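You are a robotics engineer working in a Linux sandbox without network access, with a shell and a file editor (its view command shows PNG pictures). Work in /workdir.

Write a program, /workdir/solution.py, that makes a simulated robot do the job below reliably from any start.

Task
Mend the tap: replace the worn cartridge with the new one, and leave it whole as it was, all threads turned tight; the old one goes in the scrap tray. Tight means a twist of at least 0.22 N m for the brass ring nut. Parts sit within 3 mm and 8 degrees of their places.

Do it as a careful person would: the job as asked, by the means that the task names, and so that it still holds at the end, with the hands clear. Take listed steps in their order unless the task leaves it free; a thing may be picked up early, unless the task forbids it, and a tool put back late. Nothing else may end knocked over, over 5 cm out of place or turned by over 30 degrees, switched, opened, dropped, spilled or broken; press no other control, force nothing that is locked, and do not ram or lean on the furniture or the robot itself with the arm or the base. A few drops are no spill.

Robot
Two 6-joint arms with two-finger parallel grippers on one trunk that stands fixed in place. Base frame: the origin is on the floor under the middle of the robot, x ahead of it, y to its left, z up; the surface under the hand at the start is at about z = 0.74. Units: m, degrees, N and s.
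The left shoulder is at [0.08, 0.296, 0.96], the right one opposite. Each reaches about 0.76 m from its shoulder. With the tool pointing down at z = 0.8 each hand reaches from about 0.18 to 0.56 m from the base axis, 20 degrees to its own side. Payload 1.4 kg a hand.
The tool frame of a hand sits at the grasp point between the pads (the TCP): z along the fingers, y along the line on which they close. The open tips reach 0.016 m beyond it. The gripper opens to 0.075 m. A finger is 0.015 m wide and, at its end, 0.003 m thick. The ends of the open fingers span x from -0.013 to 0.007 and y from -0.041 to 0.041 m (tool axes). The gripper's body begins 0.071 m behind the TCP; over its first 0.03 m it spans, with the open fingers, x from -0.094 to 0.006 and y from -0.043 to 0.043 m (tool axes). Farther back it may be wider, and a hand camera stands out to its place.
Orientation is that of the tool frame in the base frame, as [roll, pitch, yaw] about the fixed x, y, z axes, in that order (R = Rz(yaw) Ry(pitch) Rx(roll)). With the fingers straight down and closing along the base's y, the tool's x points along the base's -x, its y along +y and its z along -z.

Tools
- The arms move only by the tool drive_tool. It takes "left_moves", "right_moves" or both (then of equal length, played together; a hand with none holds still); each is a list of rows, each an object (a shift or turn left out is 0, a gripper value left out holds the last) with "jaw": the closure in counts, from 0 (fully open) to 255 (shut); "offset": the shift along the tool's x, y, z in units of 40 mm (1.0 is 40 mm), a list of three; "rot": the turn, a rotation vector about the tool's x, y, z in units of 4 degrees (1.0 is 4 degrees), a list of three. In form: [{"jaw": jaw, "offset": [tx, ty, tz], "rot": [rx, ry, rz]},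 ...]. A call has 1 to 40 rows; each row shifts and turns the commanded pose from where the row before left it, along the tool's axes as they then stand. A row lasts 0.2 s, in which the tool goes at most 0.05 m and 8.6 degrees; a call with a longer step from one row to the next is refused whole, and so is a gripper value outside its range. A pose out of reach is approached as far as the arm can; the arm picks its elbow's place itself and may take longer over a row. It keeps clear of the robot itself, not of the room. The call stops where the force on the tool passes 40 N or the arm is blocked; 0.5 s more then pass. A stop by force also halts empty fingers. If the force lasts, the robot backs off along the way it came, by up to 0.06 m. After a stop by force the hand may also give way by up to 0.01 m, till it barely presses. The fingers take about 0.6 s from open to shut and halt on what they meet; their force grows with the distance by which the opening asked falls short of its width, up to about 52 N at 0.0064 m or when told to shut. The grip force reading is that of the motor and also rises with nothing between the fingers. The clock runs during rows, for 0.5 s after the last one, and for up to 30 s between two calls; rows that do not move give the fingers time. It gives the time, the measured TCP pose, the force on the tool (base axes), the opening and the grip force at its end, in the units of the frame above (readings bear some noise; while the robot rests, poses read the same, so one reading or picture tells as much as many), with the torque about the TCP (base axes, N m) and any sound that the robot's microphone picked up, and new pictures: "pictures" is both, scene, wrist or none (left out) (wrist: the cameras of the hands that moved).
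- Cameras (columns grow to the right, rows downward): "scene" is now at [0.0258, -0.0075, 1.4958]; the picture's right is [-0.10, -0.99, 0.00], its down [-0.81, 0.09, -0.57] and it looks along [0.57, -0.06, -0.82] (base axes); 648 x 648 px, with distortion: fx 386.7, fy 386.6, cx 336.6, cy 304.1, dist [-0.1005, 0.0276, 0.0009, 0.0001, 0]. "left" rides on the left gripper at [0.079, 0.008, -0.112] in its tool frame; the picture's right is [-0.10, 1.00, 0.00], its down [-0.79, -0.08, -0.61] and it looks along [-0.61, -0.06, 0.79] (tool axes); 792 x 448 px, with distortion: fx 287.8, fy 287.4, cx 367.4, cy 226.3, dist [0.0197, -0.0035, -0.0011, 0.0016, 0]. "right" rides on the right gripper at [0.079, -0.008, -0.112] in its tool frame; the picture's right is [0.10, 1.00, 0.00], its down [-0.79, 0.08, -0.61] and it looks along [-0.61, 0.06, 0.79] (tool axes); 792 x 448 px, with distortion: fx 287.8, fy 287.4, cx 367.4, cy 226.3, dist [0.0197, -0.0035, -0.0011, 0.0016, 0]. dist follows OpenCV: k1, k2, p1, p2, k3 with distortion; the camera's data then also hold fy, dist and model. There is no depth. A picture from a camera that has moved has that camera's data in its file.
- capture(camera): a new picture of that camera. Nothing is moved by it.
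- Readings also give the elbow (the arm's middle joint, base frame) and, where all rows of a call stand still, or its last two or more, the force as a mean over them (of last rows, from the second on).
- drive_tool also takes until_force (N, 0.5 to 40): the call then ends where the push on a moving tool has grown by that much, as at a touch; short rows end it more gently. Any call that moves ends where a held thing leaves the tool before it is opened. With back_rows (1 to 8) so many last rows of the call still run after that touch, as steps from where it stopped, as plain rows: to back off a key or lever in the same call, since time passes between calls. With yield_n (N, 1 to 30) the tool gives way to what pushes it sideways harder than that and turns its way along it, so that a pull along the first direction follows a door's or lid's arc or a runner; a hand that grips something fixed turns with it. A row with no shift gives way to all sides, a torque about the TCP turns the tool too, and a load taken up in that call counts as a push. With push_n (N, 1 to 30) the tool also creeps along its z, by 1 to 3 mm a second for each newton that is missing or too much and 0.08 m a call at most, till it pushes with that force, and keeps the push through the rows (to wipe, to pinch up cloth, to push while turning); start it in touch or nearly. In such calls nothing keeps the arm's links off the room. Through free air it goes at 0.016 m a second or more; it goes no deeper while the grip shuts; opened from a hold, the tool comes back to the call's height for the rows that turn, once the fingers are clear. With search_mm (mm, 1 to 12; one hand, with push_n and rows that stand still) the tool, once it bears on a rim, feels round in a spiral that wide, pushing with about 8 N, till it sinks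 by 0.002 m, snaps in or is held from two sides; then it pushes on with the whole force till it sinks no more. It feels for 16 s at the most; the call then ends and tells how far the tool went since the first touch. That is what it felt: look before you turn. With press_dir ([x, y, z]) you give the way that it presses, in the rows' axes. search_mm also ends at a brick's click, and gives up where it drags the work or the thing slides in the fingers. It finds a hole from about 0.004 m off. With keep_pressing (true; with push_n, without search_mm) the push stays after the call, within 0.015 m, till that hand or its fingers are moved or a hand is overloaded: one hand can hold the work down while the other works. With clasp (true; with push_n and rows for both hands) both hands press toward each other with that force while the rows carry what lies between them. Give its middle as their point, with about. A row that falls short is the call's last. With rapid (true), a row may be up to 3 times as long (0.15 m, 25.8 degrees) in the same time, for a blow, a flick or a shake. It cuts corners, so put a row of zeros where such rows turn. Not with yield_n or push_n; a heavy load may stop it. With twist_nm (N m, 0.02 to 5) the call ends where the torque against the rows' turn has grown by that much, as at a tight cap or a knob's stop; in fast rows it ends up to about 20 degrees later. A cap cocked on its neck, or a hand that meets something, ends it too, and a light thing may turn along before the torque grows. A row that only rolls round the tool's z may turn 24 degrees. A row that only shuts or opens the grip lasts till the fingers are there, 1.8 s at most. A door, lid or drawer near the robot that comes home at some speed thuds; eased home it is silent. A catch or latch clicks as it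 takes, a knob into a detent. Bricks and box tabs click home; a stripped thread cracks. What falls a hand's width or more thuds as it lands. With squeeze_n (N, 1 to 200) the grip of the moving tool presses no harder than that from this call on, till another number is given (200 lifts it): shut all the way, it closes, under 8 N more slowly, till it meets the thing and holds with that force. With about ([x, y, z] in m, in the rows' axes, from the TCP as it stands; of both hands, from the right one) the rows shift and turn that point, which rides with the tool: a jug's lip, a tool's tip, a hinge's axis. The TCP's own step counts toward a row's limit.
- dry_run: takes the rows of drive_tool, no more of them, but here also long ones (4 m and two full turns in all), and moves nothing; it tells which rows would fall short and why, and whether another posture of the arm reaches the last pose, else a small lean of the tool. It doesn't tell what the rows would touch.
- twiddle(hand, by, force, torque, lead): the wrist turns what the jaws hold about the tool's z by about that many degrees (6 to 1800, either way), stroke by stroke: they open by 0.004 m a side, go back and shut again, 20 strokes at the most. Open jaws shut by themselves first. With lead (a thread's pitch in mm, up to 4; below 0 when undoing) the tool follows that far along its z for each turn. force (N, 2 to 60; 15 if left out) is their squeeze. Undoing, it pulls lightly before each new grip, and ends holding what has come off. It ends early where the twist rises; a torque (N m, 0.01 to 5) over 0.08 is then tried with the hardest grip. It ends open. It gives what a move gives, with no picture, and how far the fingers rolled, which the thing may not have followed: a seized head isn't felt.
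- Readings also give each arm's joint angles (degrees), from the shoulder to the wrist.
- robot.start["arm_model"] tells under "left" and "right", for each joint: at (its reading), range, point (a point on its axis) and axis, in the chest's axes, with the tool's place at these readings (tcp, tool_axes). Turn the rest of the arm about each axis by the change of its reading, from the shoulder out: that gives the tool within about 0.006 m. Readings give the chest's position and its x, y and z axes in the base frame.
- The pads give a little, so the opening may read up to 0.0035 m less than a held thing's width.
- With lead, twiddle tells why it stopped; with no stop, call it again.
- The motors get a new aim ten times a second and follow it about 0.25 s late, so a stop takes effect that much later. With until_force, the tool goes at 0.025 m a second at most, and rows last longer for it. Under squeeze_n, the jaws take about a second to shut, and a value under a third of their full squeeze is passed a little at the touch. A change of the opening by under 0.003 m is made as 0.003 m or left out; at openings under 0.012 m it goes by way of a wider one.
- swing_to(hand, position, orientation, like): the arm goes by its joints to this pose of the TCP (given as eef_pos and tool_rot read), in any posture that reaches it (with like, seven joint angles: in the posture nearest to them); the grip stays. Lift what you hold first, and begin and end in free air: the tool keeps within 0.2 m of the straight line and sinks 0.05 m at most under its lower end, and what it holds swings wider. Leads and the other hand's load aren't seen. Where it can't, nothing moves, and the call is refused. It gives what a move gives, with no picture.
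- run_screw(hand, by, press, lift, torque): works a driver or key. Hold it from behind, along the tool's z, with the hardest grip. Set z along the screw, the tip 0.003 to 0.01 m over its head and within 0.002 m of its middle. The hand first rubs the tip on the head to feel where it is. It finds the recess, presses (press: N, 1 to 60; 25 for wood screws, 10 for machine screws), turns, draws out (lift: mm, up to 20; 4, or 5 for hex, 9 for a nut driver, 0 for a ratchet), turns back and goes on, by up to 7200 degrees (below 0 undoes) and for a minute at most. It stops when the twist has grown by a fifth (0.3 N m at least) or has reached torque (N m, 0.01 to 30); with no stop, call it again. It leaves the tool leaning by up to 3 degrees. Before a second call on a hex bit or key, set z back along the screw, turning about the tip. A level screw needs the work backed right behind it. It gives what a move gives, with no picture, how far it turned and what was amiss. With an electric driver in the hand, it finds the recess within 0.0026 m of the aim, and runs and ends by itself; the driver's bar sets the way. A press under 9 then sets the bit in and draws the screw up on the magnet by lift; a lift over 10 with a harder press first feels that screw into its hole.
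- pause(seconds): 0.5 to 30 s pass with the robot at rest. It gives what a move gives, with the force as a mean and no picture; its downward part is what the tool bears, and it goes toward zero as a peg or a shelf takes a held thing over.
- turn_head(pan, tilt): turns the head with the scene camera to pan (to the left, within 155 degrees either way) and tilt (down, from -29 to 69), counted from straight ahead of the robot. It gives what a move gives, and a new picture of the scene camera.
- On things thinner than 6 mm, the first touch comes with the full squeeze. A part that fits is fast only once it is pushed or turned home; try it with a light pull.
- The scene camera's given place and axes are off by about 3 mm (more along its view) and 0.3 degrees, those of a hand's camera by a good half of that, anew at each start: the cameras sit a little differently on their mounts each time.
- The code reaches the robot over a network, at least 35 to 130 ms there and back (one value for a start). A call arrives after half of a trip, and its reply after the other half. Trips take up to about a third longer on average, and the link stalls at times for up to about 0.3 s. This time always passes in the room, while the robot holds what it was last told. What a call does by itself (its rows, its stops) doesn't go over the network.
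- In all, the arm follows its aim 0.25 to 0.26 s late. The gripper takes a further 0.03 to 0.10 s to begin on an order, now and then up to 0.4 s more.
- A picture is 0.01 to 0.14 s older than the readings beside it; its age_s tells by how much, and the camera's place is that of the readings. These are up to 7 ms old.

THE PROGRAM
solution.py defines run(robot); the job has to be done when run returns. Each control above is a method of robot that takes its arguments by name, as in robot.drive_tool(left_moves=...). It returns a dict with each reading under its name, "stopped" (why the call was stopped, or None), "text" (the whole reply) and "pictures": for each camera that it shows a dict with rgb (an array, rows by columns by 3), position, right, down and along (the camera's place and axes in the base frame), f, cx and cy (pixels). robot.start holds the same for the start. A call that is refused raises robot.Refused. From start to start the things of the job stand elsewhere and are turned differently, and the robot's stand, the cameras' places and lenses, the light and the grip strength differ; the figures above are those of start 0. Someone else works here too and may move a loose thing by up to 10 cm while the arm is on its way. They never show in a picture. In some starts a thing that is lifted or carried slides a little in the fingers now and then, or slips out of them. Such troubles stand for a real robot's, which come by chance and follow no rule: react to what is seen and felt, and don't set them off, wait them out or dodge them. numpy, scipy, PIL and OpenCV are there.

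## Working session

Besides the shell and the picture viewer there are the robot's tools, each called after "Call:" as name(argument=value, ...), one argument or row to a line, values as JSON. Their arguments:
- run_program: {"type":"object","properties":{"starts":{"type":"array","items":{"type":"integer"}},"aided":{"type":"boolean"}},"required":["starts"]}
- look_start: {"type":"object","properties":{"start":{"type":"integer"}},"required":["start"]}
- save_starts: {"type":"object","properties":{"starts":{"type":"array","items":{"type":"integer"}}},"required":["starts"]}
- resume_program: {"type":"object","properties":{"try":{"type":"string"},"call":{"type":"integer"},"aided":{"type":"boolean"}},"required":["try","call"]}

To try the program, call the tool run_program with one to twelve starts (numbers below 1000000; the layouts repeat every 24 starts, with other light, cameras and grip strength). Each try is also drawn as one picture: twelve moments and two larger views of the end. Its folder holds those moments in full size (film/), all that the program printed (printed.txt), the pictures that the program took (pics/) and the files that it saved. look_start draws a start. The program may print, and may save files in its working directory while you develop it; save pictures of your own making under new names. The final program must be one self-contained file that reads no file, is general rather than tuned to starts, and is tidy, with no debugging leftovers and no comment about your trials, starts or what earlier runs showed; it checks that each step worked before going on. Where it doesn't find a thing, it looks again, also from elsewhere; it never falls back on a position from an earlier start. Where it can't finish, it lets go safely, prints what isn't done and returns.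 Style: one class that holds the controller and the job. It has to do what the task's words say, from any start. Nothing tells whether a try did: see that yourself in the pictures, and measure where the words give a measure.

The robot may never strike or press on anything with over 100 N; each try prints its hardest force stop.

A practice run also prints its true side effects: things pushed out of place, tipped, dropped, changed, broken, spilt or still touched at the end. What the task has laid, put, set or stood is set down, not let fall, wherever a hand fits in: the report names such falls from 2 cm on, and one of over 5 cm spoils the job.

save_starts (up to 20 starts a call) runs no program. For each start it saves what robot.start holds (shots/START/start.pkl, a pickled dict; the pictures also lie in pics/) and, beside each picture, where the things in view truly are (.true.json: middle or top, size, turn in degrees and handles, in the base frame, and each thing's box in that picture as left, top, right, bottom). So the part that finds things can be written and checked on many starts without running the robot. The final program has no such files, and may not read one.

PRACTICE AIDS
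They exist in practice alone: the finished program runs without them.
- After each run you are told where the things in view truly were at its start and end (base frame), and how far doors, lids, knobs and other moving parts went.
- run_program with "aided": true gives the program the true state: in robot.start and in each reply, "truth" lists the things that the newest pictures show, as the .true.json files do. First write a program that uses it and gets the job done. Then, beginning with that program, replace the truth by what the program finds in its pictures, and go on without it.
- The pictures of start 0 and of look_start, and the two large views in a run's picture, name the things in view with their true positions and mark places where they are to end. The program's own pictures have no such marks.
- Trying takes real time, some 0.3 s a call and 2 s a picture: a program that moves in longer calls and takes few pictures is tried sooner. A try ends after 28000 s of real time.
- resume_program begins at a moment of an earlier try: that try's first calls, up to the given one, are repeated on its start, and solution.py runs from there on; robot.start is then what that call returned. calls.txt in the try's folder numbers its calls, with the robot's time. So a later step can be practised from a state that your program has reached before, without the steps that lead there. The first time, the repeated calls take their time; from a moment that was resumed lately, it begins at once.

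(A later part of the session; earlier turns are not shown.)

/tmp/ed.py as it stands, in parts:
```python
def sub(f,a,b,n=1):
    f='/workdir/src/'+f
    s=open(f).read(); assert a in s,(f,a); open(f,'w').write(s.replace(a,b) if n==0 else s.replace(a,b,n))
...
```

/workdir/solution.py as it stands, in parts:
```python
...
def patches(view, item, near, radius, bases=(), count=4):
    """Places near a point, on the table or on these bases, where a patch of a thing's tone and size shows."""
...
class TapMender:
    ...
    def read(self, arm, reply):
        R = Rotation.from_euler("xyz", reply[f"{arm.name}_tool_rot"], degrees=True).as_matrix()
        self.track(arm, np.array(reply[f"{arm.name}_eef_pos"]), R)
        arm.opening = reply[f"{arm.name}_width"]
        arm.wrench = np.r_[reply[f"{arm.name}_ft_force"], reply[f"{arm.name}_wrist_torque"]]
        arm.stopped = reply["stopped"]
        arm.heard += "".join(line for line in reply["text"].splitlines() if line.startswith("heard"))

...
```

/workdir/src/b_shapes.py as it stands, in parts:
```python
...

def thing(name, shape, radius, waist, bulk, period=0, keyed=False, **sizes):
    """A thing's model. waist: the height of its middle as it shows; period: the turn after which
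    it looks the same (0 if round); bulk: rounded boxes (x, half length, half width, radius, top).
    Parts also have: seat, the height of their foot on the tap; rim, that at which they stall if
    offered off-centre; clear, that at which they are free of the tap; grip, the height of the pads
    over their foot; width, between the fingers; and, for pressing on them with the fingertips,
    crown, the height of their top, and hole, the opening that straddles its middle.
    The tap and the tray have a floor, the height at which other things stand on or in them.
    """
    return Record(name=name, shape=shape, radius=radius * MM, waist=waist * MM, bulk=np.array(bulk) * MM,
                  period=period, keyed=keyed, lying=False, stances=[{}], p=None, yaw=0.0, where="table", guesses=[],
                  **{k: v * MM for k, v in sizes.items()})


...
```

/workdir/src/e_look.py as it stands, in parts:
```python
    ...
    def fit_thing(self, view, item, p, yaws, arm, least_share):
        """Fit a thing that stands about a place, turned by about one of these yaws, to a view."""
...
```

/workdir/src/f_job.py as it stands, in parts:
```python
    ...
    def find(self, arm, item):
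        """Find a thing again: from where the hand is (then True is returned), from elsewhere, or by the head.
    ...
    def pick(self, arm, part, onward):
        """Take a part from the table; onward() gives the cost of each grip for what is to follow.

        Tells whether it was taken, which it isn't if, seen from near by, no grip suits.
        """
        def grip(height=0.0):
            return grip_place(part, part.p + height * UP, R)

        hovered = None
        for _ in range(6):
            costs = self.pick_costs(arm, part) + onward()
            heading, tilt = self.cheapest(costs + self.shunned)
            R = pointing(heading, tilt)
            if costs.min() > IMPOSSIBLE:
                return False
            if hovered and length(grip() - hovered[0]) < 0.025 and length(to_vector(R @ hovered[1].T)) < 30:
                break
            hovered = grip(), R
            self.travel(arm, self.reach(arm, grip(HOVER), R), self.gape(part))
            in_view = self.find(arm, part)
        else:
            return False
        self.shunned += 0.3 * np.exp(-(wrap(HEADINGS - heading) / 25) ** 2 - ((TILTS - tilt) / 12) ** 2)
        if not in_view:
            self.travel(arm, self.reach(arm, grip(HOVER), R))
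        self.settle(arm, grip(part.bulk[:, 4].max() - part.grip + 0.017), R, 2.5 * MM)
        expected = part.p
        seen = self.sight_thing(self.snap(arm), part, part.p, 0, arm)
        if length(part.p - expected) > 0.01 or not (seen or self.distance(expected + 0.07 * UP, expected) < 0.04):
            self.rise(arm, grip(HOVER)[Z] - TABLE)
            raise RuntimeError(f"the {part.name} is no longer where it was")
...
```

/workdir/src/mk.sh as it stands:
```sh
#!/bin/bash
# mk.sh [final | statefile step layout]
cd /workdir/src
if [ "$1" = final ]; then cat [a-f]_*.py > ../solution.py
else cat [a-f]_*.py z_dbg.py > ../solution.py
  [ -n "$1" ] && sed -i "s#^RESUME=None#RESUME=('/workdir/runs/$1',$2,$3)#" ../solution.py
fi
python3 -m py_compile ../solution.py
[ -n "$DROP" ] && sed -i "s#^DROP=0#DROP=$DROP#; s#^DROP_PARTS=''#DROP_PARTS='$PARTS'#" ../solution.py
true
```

```bash
cd /workdir; cat src/e_look.py src/z_dbg.py; cat src/lg; cat src/pv
```

```text
    # ------------------------------------------------------------ looking

    def snap(self, arm):
        """A view from the arm's camera, without the hand itself."""
        picture = self.robot.capture(camera=arm.name)["pictures"][arm.name]
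        place, axes = camera_of(picture)
        R = axes @ arm.mount[1].T
        self.track(arm, place - R @ arm.mount[0], R)
        view = make_view(picture, *self.camera(arm))
        p, R = self.tool(arm)
        for points in hand_solids(arm.opening):
            blank(view, p + points @ R.T)
        return view

    def sway(self, arm, p):
        """How a thing at p seems to move in the arm's pictures, per unit of each of the arm's errors."""
        place, axes = self.camera(arm)
        columns = []
        for step in np.diag(ERROR_SPREAD * 1e-3):
            there, turned = self.camera(arm, arm.errors + step)
            back = axes @ turned.T
            columns.append(difference(place + back @ (p - there), back, p, np.eye(3)) / step.sum())
        return np.transpose(columns)

    def learn(self, arm, view, sway, spread, result):
        """Kalman update of the arm's errors from a fit whose prior covariance was spread."""
        gain = arm.doubt @ sway.T @ np.linalg.inv(spread)
        arm.errors = arm.errors + gain @ result.x
        arm.doubt = arm.doubt - gain @ (spread - result.doubt) @ gain.T
        view.p, view.R = self.camera(arm)

    def sight_tap(self, arm, view):
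        """Correct what is known of the arm by the tap's plate, which never moves; tells if it showed."""
        tap = self.tap
        p, R = tap.p, spin(Z, tap.yaw)
        doubt = arm.doubt
        for _ in range(1 if arm.calibrated else 2):
            arm.doubt, sway = doubt, self.sway(arm, p)
            spread = sway @ doubt @ sway.T + model_error(view, tap, p)
            pixels = 3 * np.sqrt(spread[X, X] + spread[Y, Y]) * view.focal[0] / length(p - view.p)
            yaws = [0] if arm.calibrated else np.arange(-12, 13, 4)
            start = difference(*match(view, tap.shape, p, R, yaws, pixels + 6), p, R)
            result = fit(view, tap.shape, p, R, spread, start, reaches_for(pixels / 2))
            hits, share = (20, 0.3) if arm.calibrated else (35, 0.5)
            if result.hits < hits or result.share < share or result.x @ np.linalg.solve(spread, result.x) > 60:
                return False
            self.learn(arm, view, sway, spread, result)
        arm.calibrated = True
        return True

    def blank_spout(self, view, margin):
        for stretch in tubes(self.tap.p + SPOUT @ spin(Z, self.tap.yaw).T, SPOUT_RADIUS):
            blank(view, stretch, margin)

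    def fit_thing(self, view, item, p, yaws, arm, least_share):
        """Fit a thing that stands about a place, turned by about one of these yaws, to a view."""
        free = np.diag([0.02, 0.02, 0, 0, 0, 10]) ** 2
        size = item.radius * view.focal[0] / length(p - view.p)
        p, R = match(view, item.shape, p, np.eye(3), yaws, 0.6 * size + 2)
        sway = self.sway(arm, p) if arm else None
        spread = free + model_error(view, item, p) + (sway @ arm.doubt @ sway.T if arm else 1e-8 * np.eye(6))
        result = fit(view, item.shape, p, R, spread, reaches=reaches_for(size / 6))
        key = find_key(view, p + result.x[:3]) if item.keyed else None
        if key is not None:
            R = spin(Z, key)
            result = fit(view, item.shape, p, R, spread, np.r_[result.x[:3], 0, 0, 0], (3, 2, 2))
        p, R = nudged(p, R, free @ np.linalg.solve(spread, result.x))
        found = result.share > least_share and result.hits >= size / 3 + 5
        return Record(score=found * result.share ** 2 * np.sqrt(result.hits), p=p, lesson=(sway, spread, result),
                      yaw=None if item.keyed and key is None else bearing(R[:, X]))

    def sight_thing(self, view, item, near, radius, arm=None, doubted=()):
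        """Find a thing, and note its pose; tells if it showed.

        It is looked for within a radius of a place or, with no radius, about its noted pose.
        A lost thing may be in any of its stances, and on the plate or in the tray.
        Finds at the doubted places don't count.
        """
        if arm:
            self.blank_spout(view, margin=2)
        lost = item.where == "lost"
        bases = [base for base in (self.tap, self.tray) if base is not item and base.p is not None]
        fits = []
        for stance in item.stances if lost else [{}]:
            vars(item).update(stance)
            places = [near, *patches(view, item, near, radius, bases)] if radius else [near]
            yaws = np.arange(0, item.period or 1, 10) if radius else [item.yaw]
            fits += [(self.fit_thing(view, item, p, yaws, arm, 0.55 if arm and radius else 0.35), stance) for p in places]
        fits = [(found, stance) for found, stance in fits
                if found.score and all(length(found.p - p) > 0.04 for p in doubted)]
        if not fits:
            return False
        best, stance = max(fits, key=lambda entry: entry[0].score)
        vars(item).update(stance, p=best.p)
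        if best.yaw is None:
            self.guess_key(view)
        else:
            item.yaw = best.yaw
        if arm:
            self.learn(arm, view, *best.lesson)
        return True

    def guess_key(self, view):
        """Where the new cartridge's key doesn't show, it must point away from the views that missed it."""
        self.key_missed = self.key_missed[-2:] + [bearing(view.p - self.new.p)]
        if abs(wrap(self.new.yaw - self.key_missed[-1])) < 50:
            self.new.yaw = HEADINGS[np.argmax(abs(wrap(HEADINGS - self.key_missed)).min(1)), 0]

    def sight_held(self, arm, view):
        """Measure how the held part sits in the fingers, starting from how it was taken; tells if it showed."""
        part = arm.part
        place, axes = self.tool(arm)
        p, R = place + axes @ arm.taken[0], axes @ arm.taken[1]
        frame = np.kron(np.eye(2), axes)
        spread = frame @ np.diag([3 * MM, 1 * MM, 3 * MM, 0.3, 0.7, 3.0]) ** 2 @ frame.T
        start = difference(*self.held_pose(arm), p, R)
        results = [fit(view, part.shape, p, R, spread, start - np.r_[slid * UP, 0, 0, 0], reaches_for(8))
                   for slid in (0, 7 * MM)]
        result = results[int(results[1].share > results[0].share + 0.1)]
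        found = result.share > 0.35 and result.hits >= 15
        if found:
            p, R = nudged(p, R, result.x)
            arm.hold = axes.T @ (p - place), axes.T @ R
        p, R = self.held_pose(arm)
        if part.keyed:
            key = find_key(view, p, R)
            found = found and key is not None and abs(wrap(key)) < 15
        for box in boxes(part):
            blank(view, p + box @ R.T)
        return found

    def height_over_seat(self, part, least_share=0.2):
        """How far a part on the tap stands above its seat; infinite if it doesn't show there."""
        view = self.snap(self.main)
        self.sight_tap(self.main, view)
        if part is self.new or part is self.worn:
            view.floor = TABLE + part.rim
        p, yaw = self.seat(part)
        spread = np.diag([0.3 * MM, 0.3 * MM, 20 * MM, 0.2, 0.2, 4]) ** 2
        results = [fit(view, part.shape, p, spin(Z, yaw), spread, np.r_[height * UP, 0, 0, 0], reaches_for(8))
                   for height in np.arange(0, part.rim - part.seat + 3 * MM, 5 * MM)]
        result = max(results, key=lambda result: result.share)
        return result.x[Z] if result.share > least_share else np.inf

    def look(self, arm):
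        """Take a picture near the tap; tells if the held part showed or, with an empty hand, the plate."""
        view = self.snap(arm)
        held = arm.part and self.sight_held(arm, view)
        plate = self.sight_tap(arm, view)
        return held if arm.part else plate

    def go_to_see(self, arm, target, distance, turn=0.0):
        """Bring a place into the clear part of the arm's picture, the hand turned so far on the wrist."""
        distances = distance + np.arange(0, 0.21, 0.04)[:, None, None]
        R = pointing(HEADINGS, TILTS)
        p = target - apply(R, arm.mount[0] + distances[..., None] * (spin(Y, -19) @ UP))
        q = self.joints(arm, p, R)
        room = self.clearance(self.hand_points(arm, OPEN), p, R)
        costs = (5 * distances + 0.02 * abs(TILTS) + 0.02 * abs(wrap(HEADINGS - q[..., 0] - turn))
                 + IMPOSSIBLE * ((slack(q) < 1) | (room < 0.045)))
        if costs.min() > IMPOSSIBLE:
            return False
        self.travel(arm, q[np.unravel_index(np.argmin(costs), costs.shape)])
        return True

    def calibrate(self, arm, views):
        """Learn the arm's errors from so many views of the tap's plate."""
        for turn in (0, -55, 55, -25, 25):
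            if views and self.go_to_see(arm, self.tap.p, 0.32, turn):
                views -= self.sight_tap(arm, self.snap(arm))
        return views == 0

    # ------------------------------------------------------------ the survey

    def scene_views(self):
        """Views of the head camera with the arms out of the way, from one head pose after another."""
        self.withdraw()
        pan = self.robot.start["head pan, tilt"][0]
        for turn, tilt in ((0, 54), (-35, 50), (35, 50), (-70, 45), (70, 45), (0, 68), (0, 35)):
            reply = self.robot.turn_head(pan=float(np.clip(pan + turn, -150, 150)), tilt=tilt)
            yield make_view(reply["pictures"]["scene"])

    def sight_spout(self, view):
        """The plate looks alike from both ends; the spout, a bar with table beside it, tells its front."""
        lines = np.linspace(*SPOUT[:2], 20)[8:] + np.array([(0, 0, 0), (0, 0.03, 0), (0, -0.03, 0)])[:, None]
        shown = []
        for turn in (0, 180):
            bare = sample(tone(view, "table"), project(view, self.tap.p + lines @ spin(Z, self.tap.yaw + turn).T))
            shown.append(np.mean((1 - bare[0]) * bare[1:].max(0)))
        self.tap.yaw += 180 * np.argmax(shown)
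        return max(shown) > min(shown) + 0.3

    def survey(self):
        """Find the tap, the tray and the new cartridge, and map the table.

        What the head doesn't see may be hidden by the tap, and is left for the hand to find.
        """
        missing = [self.tap, self.tray, self.new]
        mapped = None
        for view in self.scene_views():
            for item in list(missing):
                found = self.sight_thing(view, item, *WORKSPACE)
                if found and (item is not self.tap or self.sight_spout(view)):
                    missing = [other for other in missing if other is not item]
                    mapped = view if item is self.tap else mapped
            if not missing:
                break
        if mapped is None:
            raise RuntimeError("the tap is nowhere to be seen")
        for item in missing:
            item.p, item.where = self.tap.p, "lost"
        for part in (self.lever, self.dome, self.nut, self.worn):
            self.note_seated(part)
        self.tap.shape.append(solid(tubes(SPOUT, SPOUT_RADIUS + 2 * MM)[0] / MM, layer=2))
        self.map_table(mapped)
        self.main = min(self.arms, key=lambda arm: length((self.tap.p - arm.base)[:2]))

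    def map_table(self, view):
        """Note the free spots on the table, and as clutter whatever else stands on it."""
        grid = table_grid(self.tap.p, 0.8, CELL)
        pixels = project(view, grid)
        bare = ndimage.binary_closing(sample(tone(view, "table"), pixels) > 0.5, iterations=2)
        labels, _ = ndimage.label(bare)
        bare = labels == np.argmax(np.bincount(labels[bare]))
        self.spots = grid[::3, ::3][ndimage.distance_transform_edt(bare)[::3, ::3] * CELL > 0.05]
        self.blank_spout(view, margin=8)
        for item in self.things():
            for box in boxes(item):
                blank(view, item.p + box @ spin(Z, item.yaw).T, margin=6)
        for arm in self.arms:
            for link in arm_solids(arm.base, arm.motor):
                blank(view, link)
        edge = cv2.convexHull(np.argwhere(bare)[:, ::-1].astype(np.int32))
        top = ndimage.binary_erosion(cv2.fillConvexPoly(np.zeros(bare.shape, np.uint8), edge, 1), iterations=3)
        labels, count = ndimage.label(ndimage.binary_opening(top & ~bare & (sample(view.open, pixels) > 0)))
        if count:
            # A thing can be no taller than the stretch of table that it hides allows.
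            near, far, _, _ = ndimage.extrema(length((grid - view.p)[..., :2]), labels, np.arange(count + 1))
            heights = 1.3 * (view.p[Z] - TABLE) * (1 - near / far)
            aside, nearest = ndimage.distance_transform_edt(labels == 0, CELL, return_indices=True)
            self.clutter = Record(corner=grid[0, 0], aside=aside, top=heights[labels[tuple(nearest)]])


# ======== development wrapper ========
import pickle, time, traceback, os, builtins, copy
np.set_printoptions(precision=1, suppress=True, linewidth=220)
_log = open('log.txt', 'w')
def log(*a):
    s=' '.join(map(str,a))
    import re
    s=re.sub(r' +',' ',s).replace('[ ','[').replace(' ]',']')
    _log.write('  '*D.depth+s+'\n'); _log.flush()
D = Record(depth=0, calls=0, t=0, truth=[], pics=0, looks=[], job=None, fits=[], moves=[])
DROP=0
DROP_PARTS=''
import random
random.seed(os.urandom(8))
def inject(k):
    for arm in D.job.arms:
        rows=k.get(arm.name+'_moves')
        if not rows: continue
        if not arm.part or arm.part.where!='hand': D.fuse=None if not any(a.part for a in D.job.arms) else getattr(D,'fuse',None); continue
        if getattr(D,'fuse',None) is None:
            D.dropped=getattr(D,'dropped',{})
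            ok=(not DROP_PARTS or arm.part.name in DROP_PARTS) and arm.part.name not in D.dropped and random.random()<DROP
            D.fuse=random.randrange(2,36) if ok else 1e9
        if D.fuse>=len(rows) or len(k)>1 or any('jaw' in r for r in rows): D.fuse-=len(rows); continue
        i=max(D.fuse,0); D.fuse=1e9
        rows[i]=dict(rows[i],jaw=int(255*(1-(arm.opening+0.003)/0.075)))
        del rows[min(i+3,36):]
        rows+=[{},{},{'jaw':255},{}]
        D.dropped[arm.part.name]=1; D.injected=True
        log('INJECT',arm.part.name,i,len(rows),(D.job.held_pose(arm)[0]-D.job.tap.p)*1e3); builtins.print('inject',arm.part.name)
class Proxy:
    def __init__(s, r): s.r=r; s.start=r.start
    def __getattr__(s, n):
        f=getattr(s.r,n)
        if not callable(f) or isinstance(f,type): return f
        def g(**k):
            if n=='drive_tool' and DROP and D.job: inject(k)
            o=f(**k)
            if getattr(D,'injected',0): D.injected=False; o['stopped']='injected'
            pass; D.calls+=1; D.t=o.get('time_s',D.t)
            if o.get('pictures'): D.truth=o.get('truth',[]); D.pics+=1
            ex=[l for l in o['text'].split('\n') if l and not l.startswith(('time_s','left_','right_','chest','head','taken')) and 'stops so far' not in l and 'joints allow' not in l]
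            if ex: log('!!',D.calls,[e[:150] for e in ex])
            if 'left the tool' in o['text']: log('SLIP',D.calls,[o[k] for k in ('left_eef_pos','right_eef_pos')])
            return o
        return g
TN={'lever':'tap lever','dome':'chrome dome','ring nut':'brass ring nut','worn cartridge':'worn cartridge','new cartridge':'new cartridge','scrap tray':'scrap tray','tap':'chrome dome'}
def truth(item):
    L=[t for t in D.truth if t['name']==TN.get(item.name) and 'centre' in t]
    if not L: return None
    t=L[0]; p=np.array(t['centre']); yaw=t['yaw']; p[2]=t['foot_top_z'][0]
    if item.name=='lever': p=p-spin(Z,yaw)@[0.0325,0,0]
    if 'cartridge' in item.name: yaw-=90; p=p-spin(Z,yaw)@[0.001,0,0]
    if item.name=='tap': p[2]=TABLE
    return p,yaw,t.get('tilt')
def cmp(item,p,R):
    t=truth(item)
    if t is None: return ''
    off=getattr(D,'off',np.zeros(3))
    return f'ERR {(p-off-t[0])*1e3} yaw {wrap(bearing(R[:,0])-t[1]) if item.period else 0:.1f} tilt {np.degrees(np.arccos(min(R[2,2],1))):.1f}/{t[2]}'
def state(job,arm):
    p,R=job.tool(arm); o=job.tap.p if job.tap.p is not None else 0
    lead=np.degrees(job.jacobian(arm).T@-arm.wrench/STIFFNESS)
    return f'#{D.calls} t{D.t} {arm.name[0]} p{(p-o)*1e3} h{job.heading(arm):.0f} tl{-np.degrees(np.arcsin(R[2,0])):.1f},{np.degrees(np.arcsin(R[2,1])):.1f} w{arm.opening*1e3:.1f} F{arm.wrench[:3]} Tz{arm.wrench[5]:.2f} lead{arm.aim-arm.motor}'
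def nm(a): return a.name if isinstance(a,Record) and hasattr(a,'name') else (f'{a:.3g}' if isinstance(a,float) else '' if isinstance(a,(np.ndarray,Record)) or callable(a) or isinstance(a,list) else str(a))
_fit=fit
def fit(*a,**k):
    r=_fit(*a,**k); D.fits.append(r); return r
def hook(name,enter):
    f=getattr(TapMender,name)
    def g(self,*a,**k):
        head=name+'('+','.join(x for x in map(nm,a) if x)+')'
        if name in ('take_off','scrap','put_on','recover') and D.depth==0:
            pickle.dump(({k:v for k,v in self.__dict__.items() if k!='robot' and not callable(v)},getattr(D,'off',0)),open(f'state_{D.calls}.pkl','wb'))
        if enter: log('>',head,f'#{D.calls} t{D.t}'); D.depth+=1
        arm=next((x for x in a if isinstance(x,Record) and hasattr(x,'aim')),self.main)
        if name.startswith('sight_') and name!='sight_spout':
            D.fits=[]; item=a[1] if name=='sight_thing' else None
            if name=='sight_thing' and (len(a)<5 or a[4] is None): arm=None
            D.looks.append(dict(kind=name,pic=D.pics,arm=copy.deepcopy(arm),item=copy.deepcopy(item),tap=copy.deepcopy(self.tap),truth=D.truth,args=a[2:4] if item else None,off=getattr(D,'off',0)))
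        try: r=f(self,*a,**k)
        finally:
            if enter: D.depth-=1
        fs=[(x.hits,round(float(x.share),2)) for x in D.fits]
        if name=='sight_tap': log(head,'pic',D.pics,r,fs,'x',D.fits[-1].x*[1e3,1e3,1e3,1,1,1],'p',(self.tool(arm)[0]-self.tap.p)*1e3, *(['off',arm.errors[OFFSETS],'t',arm.errors[SHIFT]*1e3,'m',arm.errors[MOUNT]*[1e3,1e3,1e3,1,1,1]] if D.pics%10==0 or D.pics<6 else []))
        elif name=='sight_thing':
            it=a[1]
            if it.name=='tap' and r and truth(it): D.off=it.p-truth(it)[0]
            log(head,'pic',D.pics,r,fs,*([(it.p-self.tap.p)*1e3,f'{it.yaw:.0f}'+' LYING'*it.lying,cmp(it,it.p,spin(Z,it.yaw))] if r else []))
        elif name=='sight_held':
            D.held=arm if r else None
            log(head,'pic',D.pics,r,fs,'hold',arm.hold[0]*1e3,'x',D.fits[-1].x*[1e3,1e3,1e3,1,1,1],cmp(arm.part,*self.held_pose(arm)))
        elif name=='look':
            if arm.part: log(' held at',(self.held_pose(arm)[0]-self.tap.p)*1e3,cmp(arm.part,*self.held_pose(arm)))
        elif not enter: log(head,'' if r is None else f'{r*1e3:.1f} {fs}' if name=='height_over_seat' else r,state(self,arm))
        return r
    setattr(TapMender,name,g)
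for n in ('take_off','scrap','put_on','pick','park','offer','align','set_down','find','calibrate','recover','press_on_top','retrieve','stand_up'): hook(n,True)
for n in ('travel','settle','sink','push','grasp','release','wind','rise','sight_tap','sight_thing','sight_held','look','is_bare','tighten','wiggle','height_over_seat'): hook(n,False)
_send=TapMender.send
def send(self,arm,aims,*a,**k):
    q0=arm.motor; n=len(aims)
    try: _send(self,arm,aims,*a,**k)
    finally: D.moves.append((D.calls,arm.name,q0,arm.motor,arm.aim,arm.wrench,n,bool(arm.stopped),arm.part.name if arm.part else None))
TapMender.send=send
def print(*a):
    log('PRINT',*a); builtins.print(f'#{D.calls}',*a)
RESUME=None
def run(robot):
    if RESUME:
        job=TapMender.__new__(TapMender); job.__dict__,D.off=pickle.load(open(RESUME[0],'rb')); job.robot=Proxy(robot); D.calls=int(RESUME[0].split('_')[-1][:-4])
        job.robot.start=dict(pickle.load(open('/workdir/shots/%d/start.pkl'%RESUME[2],'rb')))
        fresh=TapMender(job.robot)
        for k,v in fresh.__dict__.items(): job.__dict__.setdefault(k,v)
        for a,b in zip([job.tap,job.tray,*job.parts],[fresh.tap,fresh.tray,*fresh.parts]): a.__dict__.update({k:v for k,v in b.__dict__.items() if k not in ('p','yaw','where')})
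        steps=job.steps; job.steps=lambda: steps()[2+RESUME[1]:]
        if len(RESUME)>3: job.recover()
    else: job=TapMender(Proxy(robot))
    D.job=job
    try: job.mend()
    except Exception: log(traceback.format_exc()); print('FAILED',traceback.format_exc()[-300:])
    pickle.dump((D.looks,D.moves),open('looks.pkl','wb'))
#!/bin/bash
# lg run [from-pattern] [n] 
sed 's/ lead\[.*//; s/ off \[.*//' /workdir/runs/$1/log.txt | sed -n "/${2:-.}/,\$p" | grep -Ev "${4:-^NOTHING}" | cut -c1-175 | head -${3:-1000}
#!/usr/bin/env python3
# pv scale cols run:pic ...   (pic index as in log, or fNN for film)
import sys,glob,os,cv2,numpy as np
sc=float(sys.argv[1]); cols=int(sys.argv[2]); ims=[]
for s in sys.argv[3:]:
    d,ks=s.split(':'); d=glob.glob('/workdir/runs/'+d)[0]
    files=sorted((f for f in glob.glob(d+'/pics/*.png') if not os.path.basename(f).startswith('000')),key=lambda f:int(os.path.basename(f).split('_')[0]))
    for k in ks.split(','):
        f=sorted(glob.glob(d+'/film/*.png'))[int(k[1:])] if k[0]=='f' else files[int(k)-1]
        im=cv2.imread(f)
        if 'left' in os.path.basename(f) or 'right' in os.path.basename(f): im=im[::-1,::-1].copy()
        im=cv2.resize(im,None,fx=sc,fy=sc,interpolation=cv2.INTER_AREA if sc<1 else cv2.INTER_CUBIC)
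        cv2.putText(im,os.path.basename(d)+':'+k,(3,12),0,0.42,(0,255,255),1); ims.append(im)
h=max(i.shape[0] for i in ims); w=max(i.shape[1] for i in ims)
S=np.zeros((h*((len(ims)+cols-1)//cols),w*cols,3),np.uint8)
for k,i in enumerate(ims): S[k//cols*h:k//cols*h+i.shape[0],k%cols*w:k%cols*w+i.shape[1]]=i
cv2.imwrite('/tmp/m.png',S)
```

```bash
cd /workdir; src/lg 039_start66 "INJECT new" 130 'settle|sink|sight_held|sight_tap'
```

```text
    INJECT new cartridge 18 25 [46.9 -315.6 74.2]
    !! 217 ['heard: thud']
PRINT Setback while fitting the new cartridge: the new cartridge slipped out of the fingers
> recover() #217 t300.4
  rise(left,0.168) #218 t301.6 l p[12.4 -56.1 231.4] h-7 tl9.8,-0.7 w58.1 F[-2.3 0. -2.3] Tz-0.01
  rise(right,0.168) #219 t302.4 r p[-462.4 -920. 262.9] h-96 tl10.2,0.3 w75.0 F[0.2 0.1 0.4] Tz-0.02
  > retrieve(new cartridge) #219 t302.4
    > find(left,new cartridge) #219 t302.4
      sight_thing(new cartridge,0.13,left) pic 45 True [(9, 0.41), (24, 0.77), (5, 0.19), (24, 0.77)] [151.6 -35.2 0.] -15 ERR [-12.4 -2.2 9.] yaw -15.2 tilt 0.0/90
> put_on(new cartridge) #220 t302.4
  > pick(left,new cartridge) #220 t302.4
    travel(left,0.058) #221 t305.0 l p[150.6 -33.8 117.9] h21 tl26.4,-0.9 w58.1 F[-2.3 -1.2 -0.4] Tz-0.09
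    > find(left,new cartridge) #221 t305.0
      sight_thing(new cartridge,0.13,left) pic 46 False [(26, 0.4), (28, 0.43)]
      travel(left) #223 t309.2 l p[77.2 -42.9 155.7] h0 tl20.2,-0.3 w58.1 F[-0.4 0.4 1.4] Tz0.03
      sight_thing(new cartridge,0.22,left) pic 47 True [(25, 0.62), (24, 0.6)] [148.6 -33.2 0.] -15 ERR [-15.4 -0.2 9.] yaw -15.2 tilt 0.0/90
    travel(left) #225 t311.1 l p[146.5 -37.2 115.2] h20 tl25.0,-0.3 w58.1 F[-4.6 -0.1 0.3] Tz-0.06
    sight_thing(new cartridge,0,left) pic 48 True [(28, 0.42)] [150.7 -35.7 0.] -15 ERR [-13.3 -2.7 9.] yaw -15.2 tilt 0.0/90
    sight_thing(new cartridge,0,left) pic 49 False [(25, 0.32)]
PRINT Setback while fitting the new cartridge: the fingers missed the new cartridge
> recover() #240 t323.2
  rise(left,0.168) #242 t326.1 l p[149.6 -36.4 165.4] h20 tl29.5,-1.7 w57.6 F[2.8 0.6 0.] Tz0.00
  rise(right,0.168) #243 t326.9 r p[-462.4 -920. 262.9] h-96 tl10.2,0.3 w75.0 F[-0.4 -0.2 0.2] Tz0.01
> put_on(new cartridge) #243 t326.9
  > pick(left,new cartridge) #243 t326.9
    travel(left,0.058) #244 t330.2 l p[148.8 -31.5 119.5] h-50 tl35.5,0.5 w57.6 F[-3.6 -0.9 -0.3] Tz0.02
    > find(left,new cartridge) #244 t330.2
      sight_thing(new cartridge,0.13,left) pic 50 False [(14, 0.21), (14, 0.21)]
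      travel(left) #246 t333.5 l p[90.9 -45.8 171.] h0 tl15.9,0.2 w57.6 F[-5.8 -0.2 -0.3] Tz-0.06
      sight_thing(new cartridge,0.22,left) pic 51 False [(16, 0.34), (16, 0.35)]
      travel(left) #248 t336.2 l p[101.1 -110. 143.2] h50 tl24.9,0.1 w57.6 F[8.4 -1.9 2.1] Tz-0.03
      sight_thing(new cartridge,0.22,left) pic 52 False [(8, 0.2), (8, 0.2)]
      travel(left) #250 t340.6 l p[87.2 27.6 144.1] h-50 tl24.8,-0.2 w57.6 F[8.1 1.7 0.6] Tz0.04
      sight_thing(new cartridge,0.22,left) pic 53 False [(12, 0.3), (10, 0.24)]
      travel(left) #252 t345.4 l p[98.3 -137.7 130.4] h60 tl34.7,0.3 w57.6 F[-6.9 3. -1.4] Tz-0.03
      sight_thing(new cartridge,0.22,left) pic 54 False [(10, 0.24), (10, 0.24)]
      travel(left) #254 t350.7 l p[71.7 85.8 151.] h-60 tl34.8,-0.1 w57.6 F[-6. -3. -1.9] Tz0.05
      sight_thing(new cartridge,0.22,left) pic 55 False [(9, 0.25), (9, 0.25)]
      travel(left) #256 t356.4 l p[-446.9 214.4 259.9] h94 tl8.9,-1.8 w57.6 F[0.2 2.7 2.2] Tz-0.05
      sight_thing(new cartridge,0.3) pic 56 True [(13, 0.62), (11, 0.52)] [158.4 -33.8 0.] -15 ERR [-11.7 -5.5 9.] yaw -34.2 tilt 0.0/90
    travel(left) #258 t363.5 l p[154.6 -34.9 115.7] h-50 tl40.2,-0.1 w57.6 F[-0.7 -0.7 0.] Tz0.05
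    sight_thing(new cartridge,0,left) pic 57 False [(16, 0.21)]
    rise(left,0.115) #261 t365.6 l p[159.5 -30. 115.4] h-50 tl40.4,0.5 w57.6 F[11.7 1.7 0.4] Tz0.02
PRINT Setback while fitting the new cartridge: the new cartridge is no longer where it was
> recover() #261 t365.6
  rise(left,0.168) #263 t367.8 l p[155.9 -29.1 155.7] h-50 tl41.1,0.9 w57.6 F[9.3 1.8 0.] Tz-0.03
  rise(right,0.168) #264 t368.6 r p[-462.3 -919.9 263.1] h-96 tl10.2,0.3 w75.0 F[0.5 1.6 0.3] Tz-0.01
> put_on(new cartridge) #264 t368.6
  > pick(left,new cartridge) #264 t368.6
    travel(left,0.058) #265 t373.8 l p[156.9 -33.5 120.9] h30 tl30.8,-0.3 w57.6 F[-8. 0.7 0.] Tz-0.03
    > find(left,new cartridge) #265 t373.8
      sight_thing(new cartridge,0.13,left) pic 58 False [(29, 0.43), (31, 0.47)]
      travel(left) #267 t378.9 l p[82.7 -40.1 149.3] h0 tl19.5,-0.0 w57.6 F[-2. 0. 0.5] Tz0.01
      sight_thing(new cartridge,0.22,left) pic 59 False [(12, 0.29), (13, 0.32)]
      travel(left) #269 t381.8 l p[99. -117. 136.2] h50 tl29.6,0.2 w57.6 F[-6.6 1.9 -0.8] Tz0.01
      sight_thing(new cartridge,0.22,left) pic 60 False [(7, 0.17), (7, 0.17)]
      travel(left) #271 t386.2 l p[96.8 30.8 146.8] h-50 tl24.8,-0.0 w57.6 F[-6.9 -2.4 -0.7] Tz0.06
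      sight_thing(new cartridge,0.22,left) pic 61 False [(10, 0.25), (10, 0.24)]
      travel(left) #273 t390.9 l p[102.6 -147.9 118.8] h60 tl40.2,-0.4 w57.6 F[-0.4 0.8 0.5] Tz-0.03
      sight_thing(new cartridge,0.22,left) pic 62 False [(9, 0.23), (9, 0.23)]
      travel(left) #275 t395.8 l p[95.4 29.5 148.4] h-50 tl24.8,0.1 w57.6 F[-5.1 -1.7 -2.3] Tz0.02
      sight_thing(new cartridge,0.22,left) pic 63 False [(10, 0.25), (10, 0.24)]
      travel(left) #277 t401.3 l p[-446.3 211.4 260.7] h94 tl8.7,-1.2 w57.6 F[0.4 3.7 1.7] Tz-0.06
      sight_thing(new cartridge,0.3) pic 64 False [(11, 0.52), (12, 0.6)]
      sight_thing(new cartridge,0.75) pic 64 False [(0, 0.0), (11, 0.52)]
      sight_thing(new cartridge,0.3) pic 65 False [(14, 0.44), (13, 0.41)]
      sight_thing(new cartridge,0.75) pic 65 False [(0, 0.0), (14, 0.44)]
      sight_thing(new cartridge,0.3) pic 66 False [(18, 0.55), (12, 0.55)]
      sight_thing(new cartridge,0.75) pic 66 False [(0, 0.0), (13, 0.57)]
      sight_thing(new cartridge,0.3) pic 67 False [(7, 0.78), (8, 0.38)]
      sight_thing(new cartridge,0.75) pic 67 False [(0, 0.0), (8, 0.4)]
      sight_thing(new cartridge,0.3) pic 68 False [(20, 0.61), (20, 0.61)]
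      sight_thing(new cartridge,0.75) pic 68 False [(0, 0.0), (20, 0.61)]
      sight_thing(new cartridge,0.3) pic 69 False [(17, 0.55), (14, 0.64)]
      sight_thing(new cartridge,0.75) pic 69 False [(0, 0.0), (16, 0.73)]
      sight_thing(new cartridge,0.3) pic 70 False [(18, 0.58), (13, 0.62)]
      sight_thing(new cartridge,0.75) pic 70 False [(0, 0.0), (10, 0.48)]
PRINT Setback while fitting the new cartridge: the new cartridge is nowhere to be seen
> recover() #284 t416.1
  rise(left,0.168) #285 t417.2 l p[-446.9 210.6 260.1] h94 tl8.7,-1.2 w57.6 F[-0.1 2.4 1.] Tz-0.07
  rise(right,0.168) #286 t418.0 r p[-462.3 -919.8 263.2] h-96 tl10.2,0.3 w75.0 F[-0.3 -0.5 -0.2] Tz0.00
  > retrieve(new cartridge) #286 t418.0
    > find(left,new cartridge) #286 t418.0
      sight_thing(new cartridge,0.13,left) pic 71 False [(0, 0.0), (0, 0.0)]
      travel(left) #288 t423.2 l p[84.9 -42.8 152.4] h0 tl20.2,-0.1 w57.6 F[-8.5 0. -0.6] Tz0.03
      sight_thing(new cartridge,0.22,left) pic 72 True [(14, 0.34), (14, 0.34), (32, 0.82), (32, 0.82)] [161. -31.3 0.] 19 LYING ERR [-9. -3. 9.] yaw -0.5 tilt 0.0/90
    > stand_up(new cartridge) #289 t423.2
      > pick(left,new cartridge) #289 t423.2
        travel(left,0.058) #290 t428.3 l p[160.7 -31.9 103.2] h20 tl30.9,-0.3 w57.6 F[-3.6 1.2 1.1] Tz-0.03
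        > find(left,new cartridge) #290 t428.3
          sight_thing(new cartridge,0.13,left) pic 73 True [(53, 0.8), (53, 0.8)] [163. -31.5 0.] 19 LYING ERR [-7. -3.2 9.] yaw -0.1 tilt 0.0/90
        sight_thing(new cartridge,0,left) pic 74 True [(44, 0.67)] [163.5 -31.4 0.] 19 LYING ERR [-6.6 -3.1 9.] yaw -0.1 tilt 0.0/90
        sight_thing(new cartridge,0,left) pic 75 True [(31, 0.43)] [163.9 -33.1 0.] 17 LYING ERR [-6.1 -4.8 9.] yaw -1.8 tilt 0.0/90
        grasp(left,new cartridge) #305 t439.8 l p[160.3 -34. 21.5] h20 tl29.6,-0.3 w33.7 F[2.6 -1.3 0.2] Tz0.01
        rise(left,0.0977) #306 t441.5 l p[157.2 -33.8 90.3] h20 tl28.5,0.1 w33.7 F[-6.5 0.4 -3.3] Tz0.01
      > park(left,left,180) #307 t441.5
        travel(left) #308 t445.8 l p[-142.5 44.1 97.6] h-80 tl28.9,0.4 w33.7 F[1.1 -0.4 0.7] Tz0.02
        is_bare(left) True #309 t445.8 l p[-143.1 43.8 98.1] h-80 tl29.0,0.5 w33.7 F[1.1 -0.4 0.7] Tz0.02
        > set_down(left,-81.3) #309 t445.8
          release(left,table) #317 t452.9 l p[-139.4 44.5 20.6] h-80 tl29.6,0.8 w57.6 F[0.4 0.3 1.] Tz-0.03
          rise(left,0.0974) #318 t454.4 l p[-139.1 44.4 98.2] h-80 tl29.5,1.2 w57.6 F[1.5 1.2 -2.4] Tz0.00
      > pick(left,new cartridge) #318 t454.4
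        travel(left,0.058) #319 t461.5 l p[-136.5 35. 96.9] h100 tl44.6,0.3 w57.6 F[-0.1 1.6 1.7] Tz-0.03
        > find(left,new cartridge) #319 t461.5
          sight_thing(new cartridge,0.13,left) pic 78 True [(56, 0.79), (56, 0.79), (35, 0.56)] [-137.7 39.1 0.] -80 LYING ERR [-1.6 8.2 9.] yaw 1.2 tilt 0.0/90
        sight_thing(new cartridge,0,left) pic 79 True [(44, 0.62)] [-138.2 40.2 0.] -80 LYING ERR [-2. 9.2 9.] yaw 0.9 tilt 0.0/90
        sight_thing(new cartridge,0,left) pic 80 True [(44, 0.65)] [-137.5 41.6 0.] -83 LYING ERR [-1.4 10.6 9.] yaw -1.7 tilt 0.0/90
        grasp(left,new cartridge) #329 t469.4 l p[-136.4 36.8 21.2] h100 tl44.8,0.1 w33.7 F[-2.1 0.3 0.7] Tz-0.02
        rise(left,0.0967) #330 t471.0 l p[-138.4 36.8 98.4] h100 tl44.8,0.0 w33.7 F[-0.1 0. -2.7] Tz-0.02
      > park(left,left) #331 t471.0
        travel(left) #332 t477.5 l p[-136.6 35.5 106.6] h-90 tl-23.7,3.5 w33.7 F[2.6 0.4 -2.3] Tz0.04
        is_bare(left) True #333 t477.5 l p[-137. 34.9 106.3] h-90 tl-23.5,3.5 w33.7 F[2.6 0.4 -2.3] Tz0.04
        > set_down(left,89.1) #333 t477.5
          release(left,table) #342 t485.6 l p[-138. 38.6 30.2] h-88 tl-26.3,4.7 w57.6 F[1.3 -0.6 1.4] Tz0.01
          rise(left,0.105) #343 t487.1 l p[-140.1 37.9 103.8] h-88 tl-25.9,4.8 w57.6 F[-0.1 -0.2 -1.5] Tz0.01
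> put_on(new cartridge) #343 t487.1
  > pick(left,new cartridge) #343 t487.1
    travel(left,0.058) #344 t490.4 l p[-138.4 44.3 114.5] h-90 tl4.9,-0.3 w57.6 F[-3.8 -1.7 -0.4] Tz0.01
    > find(left,new cartridge) #344 t490.4
      sight_thing(new cartridge,0.13,left) pic 83 True [(36, 0.77), (44, 0.85), (45, 0.87), (43, 0.83)] [-131.5 22.1 0.] 139 ERR [-0.2 -1.2 0.] yaw 1.2 tilt 0.0/0
    travel(left,0.058) #346 t493.8 l p[-130.5 22.3 113.7] h-40 tl9.6,-0.3 w57.6 F[-3.7 -0.4 -0.4] Tz-0.03
    > find(left,new cartridge) #346 t493.8
      sight_thing(new cartridge,0.13,left) pic 84 True [(54, 0.83), (54, 0.83), (54, 0.83), (54, 0.83)] [-131.3 22.8 0.] 138 ERR [-0. -0.6 0.] yaw -0.1 tilt 0.0/0
    sight_thing(new cartridge,0,left) pic 85 True [(60, 0.86), (60, 0.86)] [-131.2 23.1 0.] 138 ERR [0.1 -0.2 0.] yaw 0.3 tilt 0.0/0
    sight_thing(new cartridge,0,left) pic 86 True [(85, 0.9), (85, 0.9)] [-131.3 23.4 0.] 138 ERR [-0. 0.1 0.] yaw 0.2 tilt 0.0/0
    grasp(left,new cartridge) #355 t500.2 l p[-130.8 24.4 40.9] h-40 tl10.1,-0.1 w34.1 F[-0.8 -1.1 -0.1] Tz-0.01
    rise(left,0.116) #356 t501.8 l p[-130.2 25.6 116.3] h-39 tl10.3,0.2 w34.1 F[-0.6 0. -3.7] Tz0.02
  > offer(new cartridge,0.073) #357 t501.8
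    travel(left,None) #358 t504.5 l p[-2.8 1.3 149.] h2 tl10.1,0.2 w34.1 F[-6. -0.4 -1.2] Tz-0.03
     held at [-2.7 0.7 107.1] ERR [1.3 -0.3 -1.9] yaw -0.1 tilt 0.8/0
```

```bash
cd /workdir; src/lg 039_start68 "take_off(worn" 60 'sight_tap'
```

```text
> take_off(worn cartridge) #137 t245.9
  travel(left,0.058) #138 t250.2 l p[0.5 1.6 167.7] h-10 tl5.3,0.3 w57.4 F[-5.4 2. -1.1] Tz0.01
  settle(left,0.001) True #141 t252.6 l p[1.1 -0.6 104.8] h-10 tl4.8,0.3 w57.4 F[-1. -0.7 1.2] Tz0.02
  grasp(left,worn cartridge) #143 t254.2 l p[1.3 0.6 105.1] h-10 tl4.9,0.4 w33.4 F[-0.7 -1. 1.7] Tz0.03
  sight_held(left) pic 33 False [(12, 0.29), (14, 0.33)] hold [4.6 -0. 39.9] x [-8.2 2. 4.4 0.1 0.3 -0.2] ERR [0.5 1. 0.3] yaw 0.0 tilt 0.0/0
   held at [0.3 1.1 65.4] ERR [0.3 1.1 0.4] yaw 0.0 tilt 0.0/0
  push(left,-8) #145 t255.6 l p[-0. 0.9 107.2] h-10 tl4.8,0.4 w33.4 F[4.7 -1.9 -7.3] Tz0.02
  push(left,-12) #146 t257.0 l p[-0.2 0.9 108.] h-10 tl4.7,0.4 w33.4 F[5. -2. -11.1] Tz-0.05
  push(left,-15) #147 t258.2 l p[-0.4 1. 108.4] h-10 tl4.7,0.4 w33.4 F[1. -1.3 -14.9] Tz0.02
  push(left,-18) #148 t259.4 l p[-0.8 0.8 109.2] h-10 tl4.7,0.3 w33.4 F[-1.3 0.1 -18.5] Tz0.02
  push(left,-21) #149 t260.7 l p[-0.5 1.1 110.1] h-10 tl4.8,0.4 w33.4 F[4.4 -1.4 -18.5] Tz0.00
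PRINT Setback while taking the worn cartridge off: the worn cartridge slipped out of the fingers
> recover() #150 t261.9
  !! 151 ['heard: thud']
  rise(left,0.168) #151 t263.1 l p[-6.5 2.6 170.6] h-11 tl7.4,0.3 w57.8 F[3.5 -0.1 0.3] Tz0.00
  rise(right,0.168) #152 t264.0 r p[-454.5 -766.9 264.8] h-96 tl10.3,0.5 w74.9 F[-1.4 0.3 0.] Tz-0.02
> take_off(worn cartridge) #152 t264.0
  travel(left,0.058) #153 t267.6 l p[-1.5 -1.3 167.9] h-10 tl4.6,-0.3 w57.8 F[-5.8 1.8 0.2] Tz-0.04
  settle(left,0.001) True #158 t271.9 l p[0.4 0.3 104.4] h-10 tl4.9,-0.1 w57.8 F[-1.4 -0.6 -1.] Tz-0.02
  height_over_seat(worn cartridge,0.4) inf [(100, 0.85), (2, 0.08), (2, 0.08), (2, 0.08), (1, 0.04), (1, 0.04)] #162 t274.7 l p[0.9 0.2 104.6] h-10 tl4.9,-0.1 w58.1 F[-1. 0.5 
PRINT Setback while taking the worn cartridge off: the fingers missed the worn cartridge
> recover() #162 t274.7
  rise(left,0.168) #164 t277.2 l p[2.4 0.4 169.1] h-10 tl5.5,-0.1 w58.1 F[-3.2 0.2 -1.8] Tz-0.04
  rise(right,0.168) #165 t278.0 r p[-454.5 -766.9 264.9] h-96 tl10.3,0.5 w74.9 F[-0.6 0.3 0.5] Tz0.01
  > retrieve(worn cartridge) #165 t278.0
    travel(left,0.075) #166 t282.1 l p[-3.7 1.6 168.1] h-10 tl4.5,0.1 w74.9 F[-5.9 1.9 -0.9] Tz-0.03
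    height_over_seat(worn cartridge,0.4) inf [(130, 0.93), (3, 0.18), (3, 0.18), (3, 0.17), (3, 0.18), (3, 0.18)] #168 t282.1 l p[-3.5 1.3 168.8] h-10 tl4.4,0.1 w74.9 F[-5.9 1
    > find(left,worn cartridge) #168 t282.1
      sight_thing(worn cartridge,0.13,left) pic 39 False [(8, 0.24), (1, 0.04), (6, 0.16), (7, 0.21)]
      travel(left) #170 t284.3 l p[-31.7 5.5 234.7] h-20 tl5.5,0.0 w74.9 F[2.4 0.4 0.3] Tz0.07
      sight_thing(worn cartridge,0.22,left) pic 40 True [(7, 0.32), (17, 0.89), (3, 0.16), (4, 0.19), (8, 0.28), (16, 0.8), (4, 0.17), (3, 0.15)] [134.2 -90.5 0.] 0 ERR [2.4 -
> take_off(worn cartridge) #171 t284.3
> scrap(worn cartridge) #171 t284.3
  > pick(left,worn cartridge) #171 t284.3
    travel(left,0.058) #172 t288.0 l p[134.2 -91.3 116.4] h-60 tl35.5,0.7 w58.1 F[5. -0.9 1.1] Tz0.03
    > find(left,worn cartridge) #172 t288.0
      sight_thing(worn cartridge,0.13,left) pic 41 True [(34, 0.77), (33, 0.75)] [134.5 -88.2 0.] 0 ERR [2.7 -0.8 0.] yaw 0.0 tilt 0.0/0
    settle(left,0.0025) True #174 t289.2 l p[131.2 -84.9 88.5] h-60 tl34.8,-0.5 w58.1 F[-0.7 -0.1 0.3] Tz0.06
    sight_thing(worn cartridge,0,left) pic 42 True [(52, 0.93)] [134.3 -87.4 0.] -3 ERR [2.5 0.1 0.] yaw 0.0 tilt 0.0/0
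    settle(left,0.0015) True #176 t290.6 l p[133.1 -84.1 38.1] h-60 tl35.0,0.2 w58.1 F[5.3 -2.6 0.5] Tz-0.01
    sight_thing(worn cartridge,0,left) pic 43 True [(51, 0.81)] [134.3 -88.1 0.] -4 ERR [2.4 -0.6 0.] yaw 0.0 tilt 0.0/0
    settle(left) False #182 t295.0 l p[134.9 -85.8 42.7] h-60 tl35.3,0.4 w58.1 F[4.9 -1.2 -1.] Tz0.01
    grasp(left,worn cartridge) #183 t296.8 l p[133.9 -86. 42.4] h-60 tl35.3,0.2 w36.1 F[2.5 -1.3 0.6] Tz0.01
    rise(left,0.115) #184 t298.4 l p[134.3 -85.8 119.7] h-60 tl35.6,0.6 w36.1 F[-1.1 1. -1.2] Tz-0.04
    sight_held(left) pic 44 True [(44, 0.79), (44, 0.79)] hold [23.5 1.1 35.4] x [0.6 1.2 -0.1 -0.2 -0.4 -0.3] ERR [3.2 0.7 1.1] yaw 0.0 tilt 0.9/0
  travel(left) #186 t303.6 l p[-196.6 -175.9 110.] h-50 tl33.4,-0.3 w36.1 F[0.4 1.1 1.5] Tz-0.02
  > find(left,scrap tray) #186 t303.6
    sight_held(left) pic 45 True [(47, 0.84), (47, 0.84)] hold [23.7 1. 35.1] x [0.1 1.5 0.1 -0.1 -0. 0.1] ERR [0.1 -2.2 1.3] yaw 0.0 tilt 2.0/2
    sight_thing(scrap tray,0.13,left) pic 45 True [(41, 0.59), (37, 0.54)] [-177. -197. 0.] 85 ERR [12. -13. 0.] yaw -178.1 tilt 0.0/0
  > set_down(left,6.16) #187 t303.6
    settle(left,0.002) True #189 t306.2 l p[-178.7 -196.7 56.1] h-50 tl35.0,0.6 w36.1 F[1.1 -1.6 -1.3] Tz-0.04
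    sink(left) False #195 t311.2 l p[-176.8 -199.2 48.5] h-50 tl35.8,0.2 w36.1 F[-1.4 2.3 5.1] Tz-0.06
    release(left,table) #197 t313.1 l p[-176.4 -199.5 49.3] h-50 tl36.0,0.2 w58.1 F[-0.6 0.8 0.9] Tz-0.01
    rise(left,0.121) #198 t314.7 l p[-175.9 -200.9 124.5] h-50 tl36.8,0.1 w58.1 F[0. 1.4 -3.7] Tz0.00
  > find(left,scrap tray) #198 t314.7
    sight_thing(scrap tray,0.13,left) pic 46 True [(37, 0.74), (29, 0.55)] [-185.4 -193.9 0.] 83 ERR [3.6 -9.9 0.] yaw -179.7 tilt 0.0/0
  > find(left,worn cartridge) #199 t314.7
    sight_thing(worn cartridge,0.13,left) pic 47 True [(36, 0.75), (35, 0.76)] [-175.4 -201.6 4.] 1 ERR [3.9 -9.2 0.] yaw 0.0 tilt 0.0/0
> put_on(new cartridge) #200 t314.7
  > pick(left,new cartridge) #200 t314.7
```

```bash
cd /workdir; cp -r src /tmp/src_040; cat /tmp/ed.py; cat > /tmp/e1.py <<'EOF'
exec(open('/tmp/ed.py').read())
sub('e_look.py','''        A lost thing may be in any of its stances, and on the plate or in the tray.
        Finds at the doubted places don't count.
''','''        It may be on the plate or in the tray and, once it has been lost, in any of its stances.
        Finds at the doubted places don't count.
''')
sub('e_look.py','''        lost = item.where == "lost"
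''','''        item.once_lost |= item.where == "lost"
''')
sub('e_look.py','''        for stance in item.stances if lost else [{}]:
            vars(item).update(stance)
            places = [near, *patches(view, item, near, radius, bases)] if radius else [near]
            yaws = np.arange(0, item.period or 1, 10) if radius else [item.yaw]
            fits += [(self.fit_thing(view, item, p, yaws, arm, 0.55 if arm and radius else 0.35), stance) for p in places]
''','''        for stance in item.stances if item.once_lost and radius else [{}]:
            model = Record(**{**vars(item), **stance})
            places = [near, *patches(view, model, near, radius, bases)] if radius else [near]
            yaws = np.arange(0, model.period or 1, 10) if radius else [item.yaw]
            fits += [(self.fit_thing(view, model, p, yaws, arm, 0.55 if arm and radius else 0.35), stance) for p in places]
''')
sub('b_shapes.py' if 'def thing' in open('/workdir/src/b_shapes.py').read() else 'a_geom.py','''lying=False, stances=[{}], p=None, yaw=0.0, where="table", guesses=[],
                  **{k''','''lying=False, stances=[{}], p=None, yaw=0.0,
                  where="table", once_lost=False, guesses=[], **{k''')
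sub('f_job.py','''        hovered = None
''','''        hovered, lying = None, part.lying
''')
sub('f_job.py','''            in_view = self.find(arm, part)
''','''            in_view = self.find(arm, part)
            if part.lying != lying:
                raise RuntimeError(f"the {part.name} is another way up than it seemed")
''')
EOF
python3 /tmp/e1.py; src/mk.sh; grep -n "^DROP" solution.py
```

```text
def sub(f,a,b,n=1):
    f='/workdir/src/'+f
    s=open(f).read(); assert a in s,(f,a); open(f,'w').write(s.replace(a,b) if n==0 else s.replace(a,b,n))
def redef(f,name,text):
    """replace a method or function by name"""
    import re
    f='/workdir/src/'+f
    s=open(f).read()
    m=re.search(r'^( *)def '+name+r'\(',s,re.M); assert m,(f,name)
    ind=m.group(1); i=m.start()
    m2=re.compile(r'\n+(?=^ {0,%d}\S)'%len(ind),re.M).search(s,m.end())
    j=m2.start() if m2 else len(s.rstrip('\n'))
    s=s[:i]+text.strip('\n')+s[j:] if text.strip() else s[:i].rstrip('\n')+s[j:]
    open(f,'w').write(s)
1632:DROP=0
1633:DROP_PARTS=''
```

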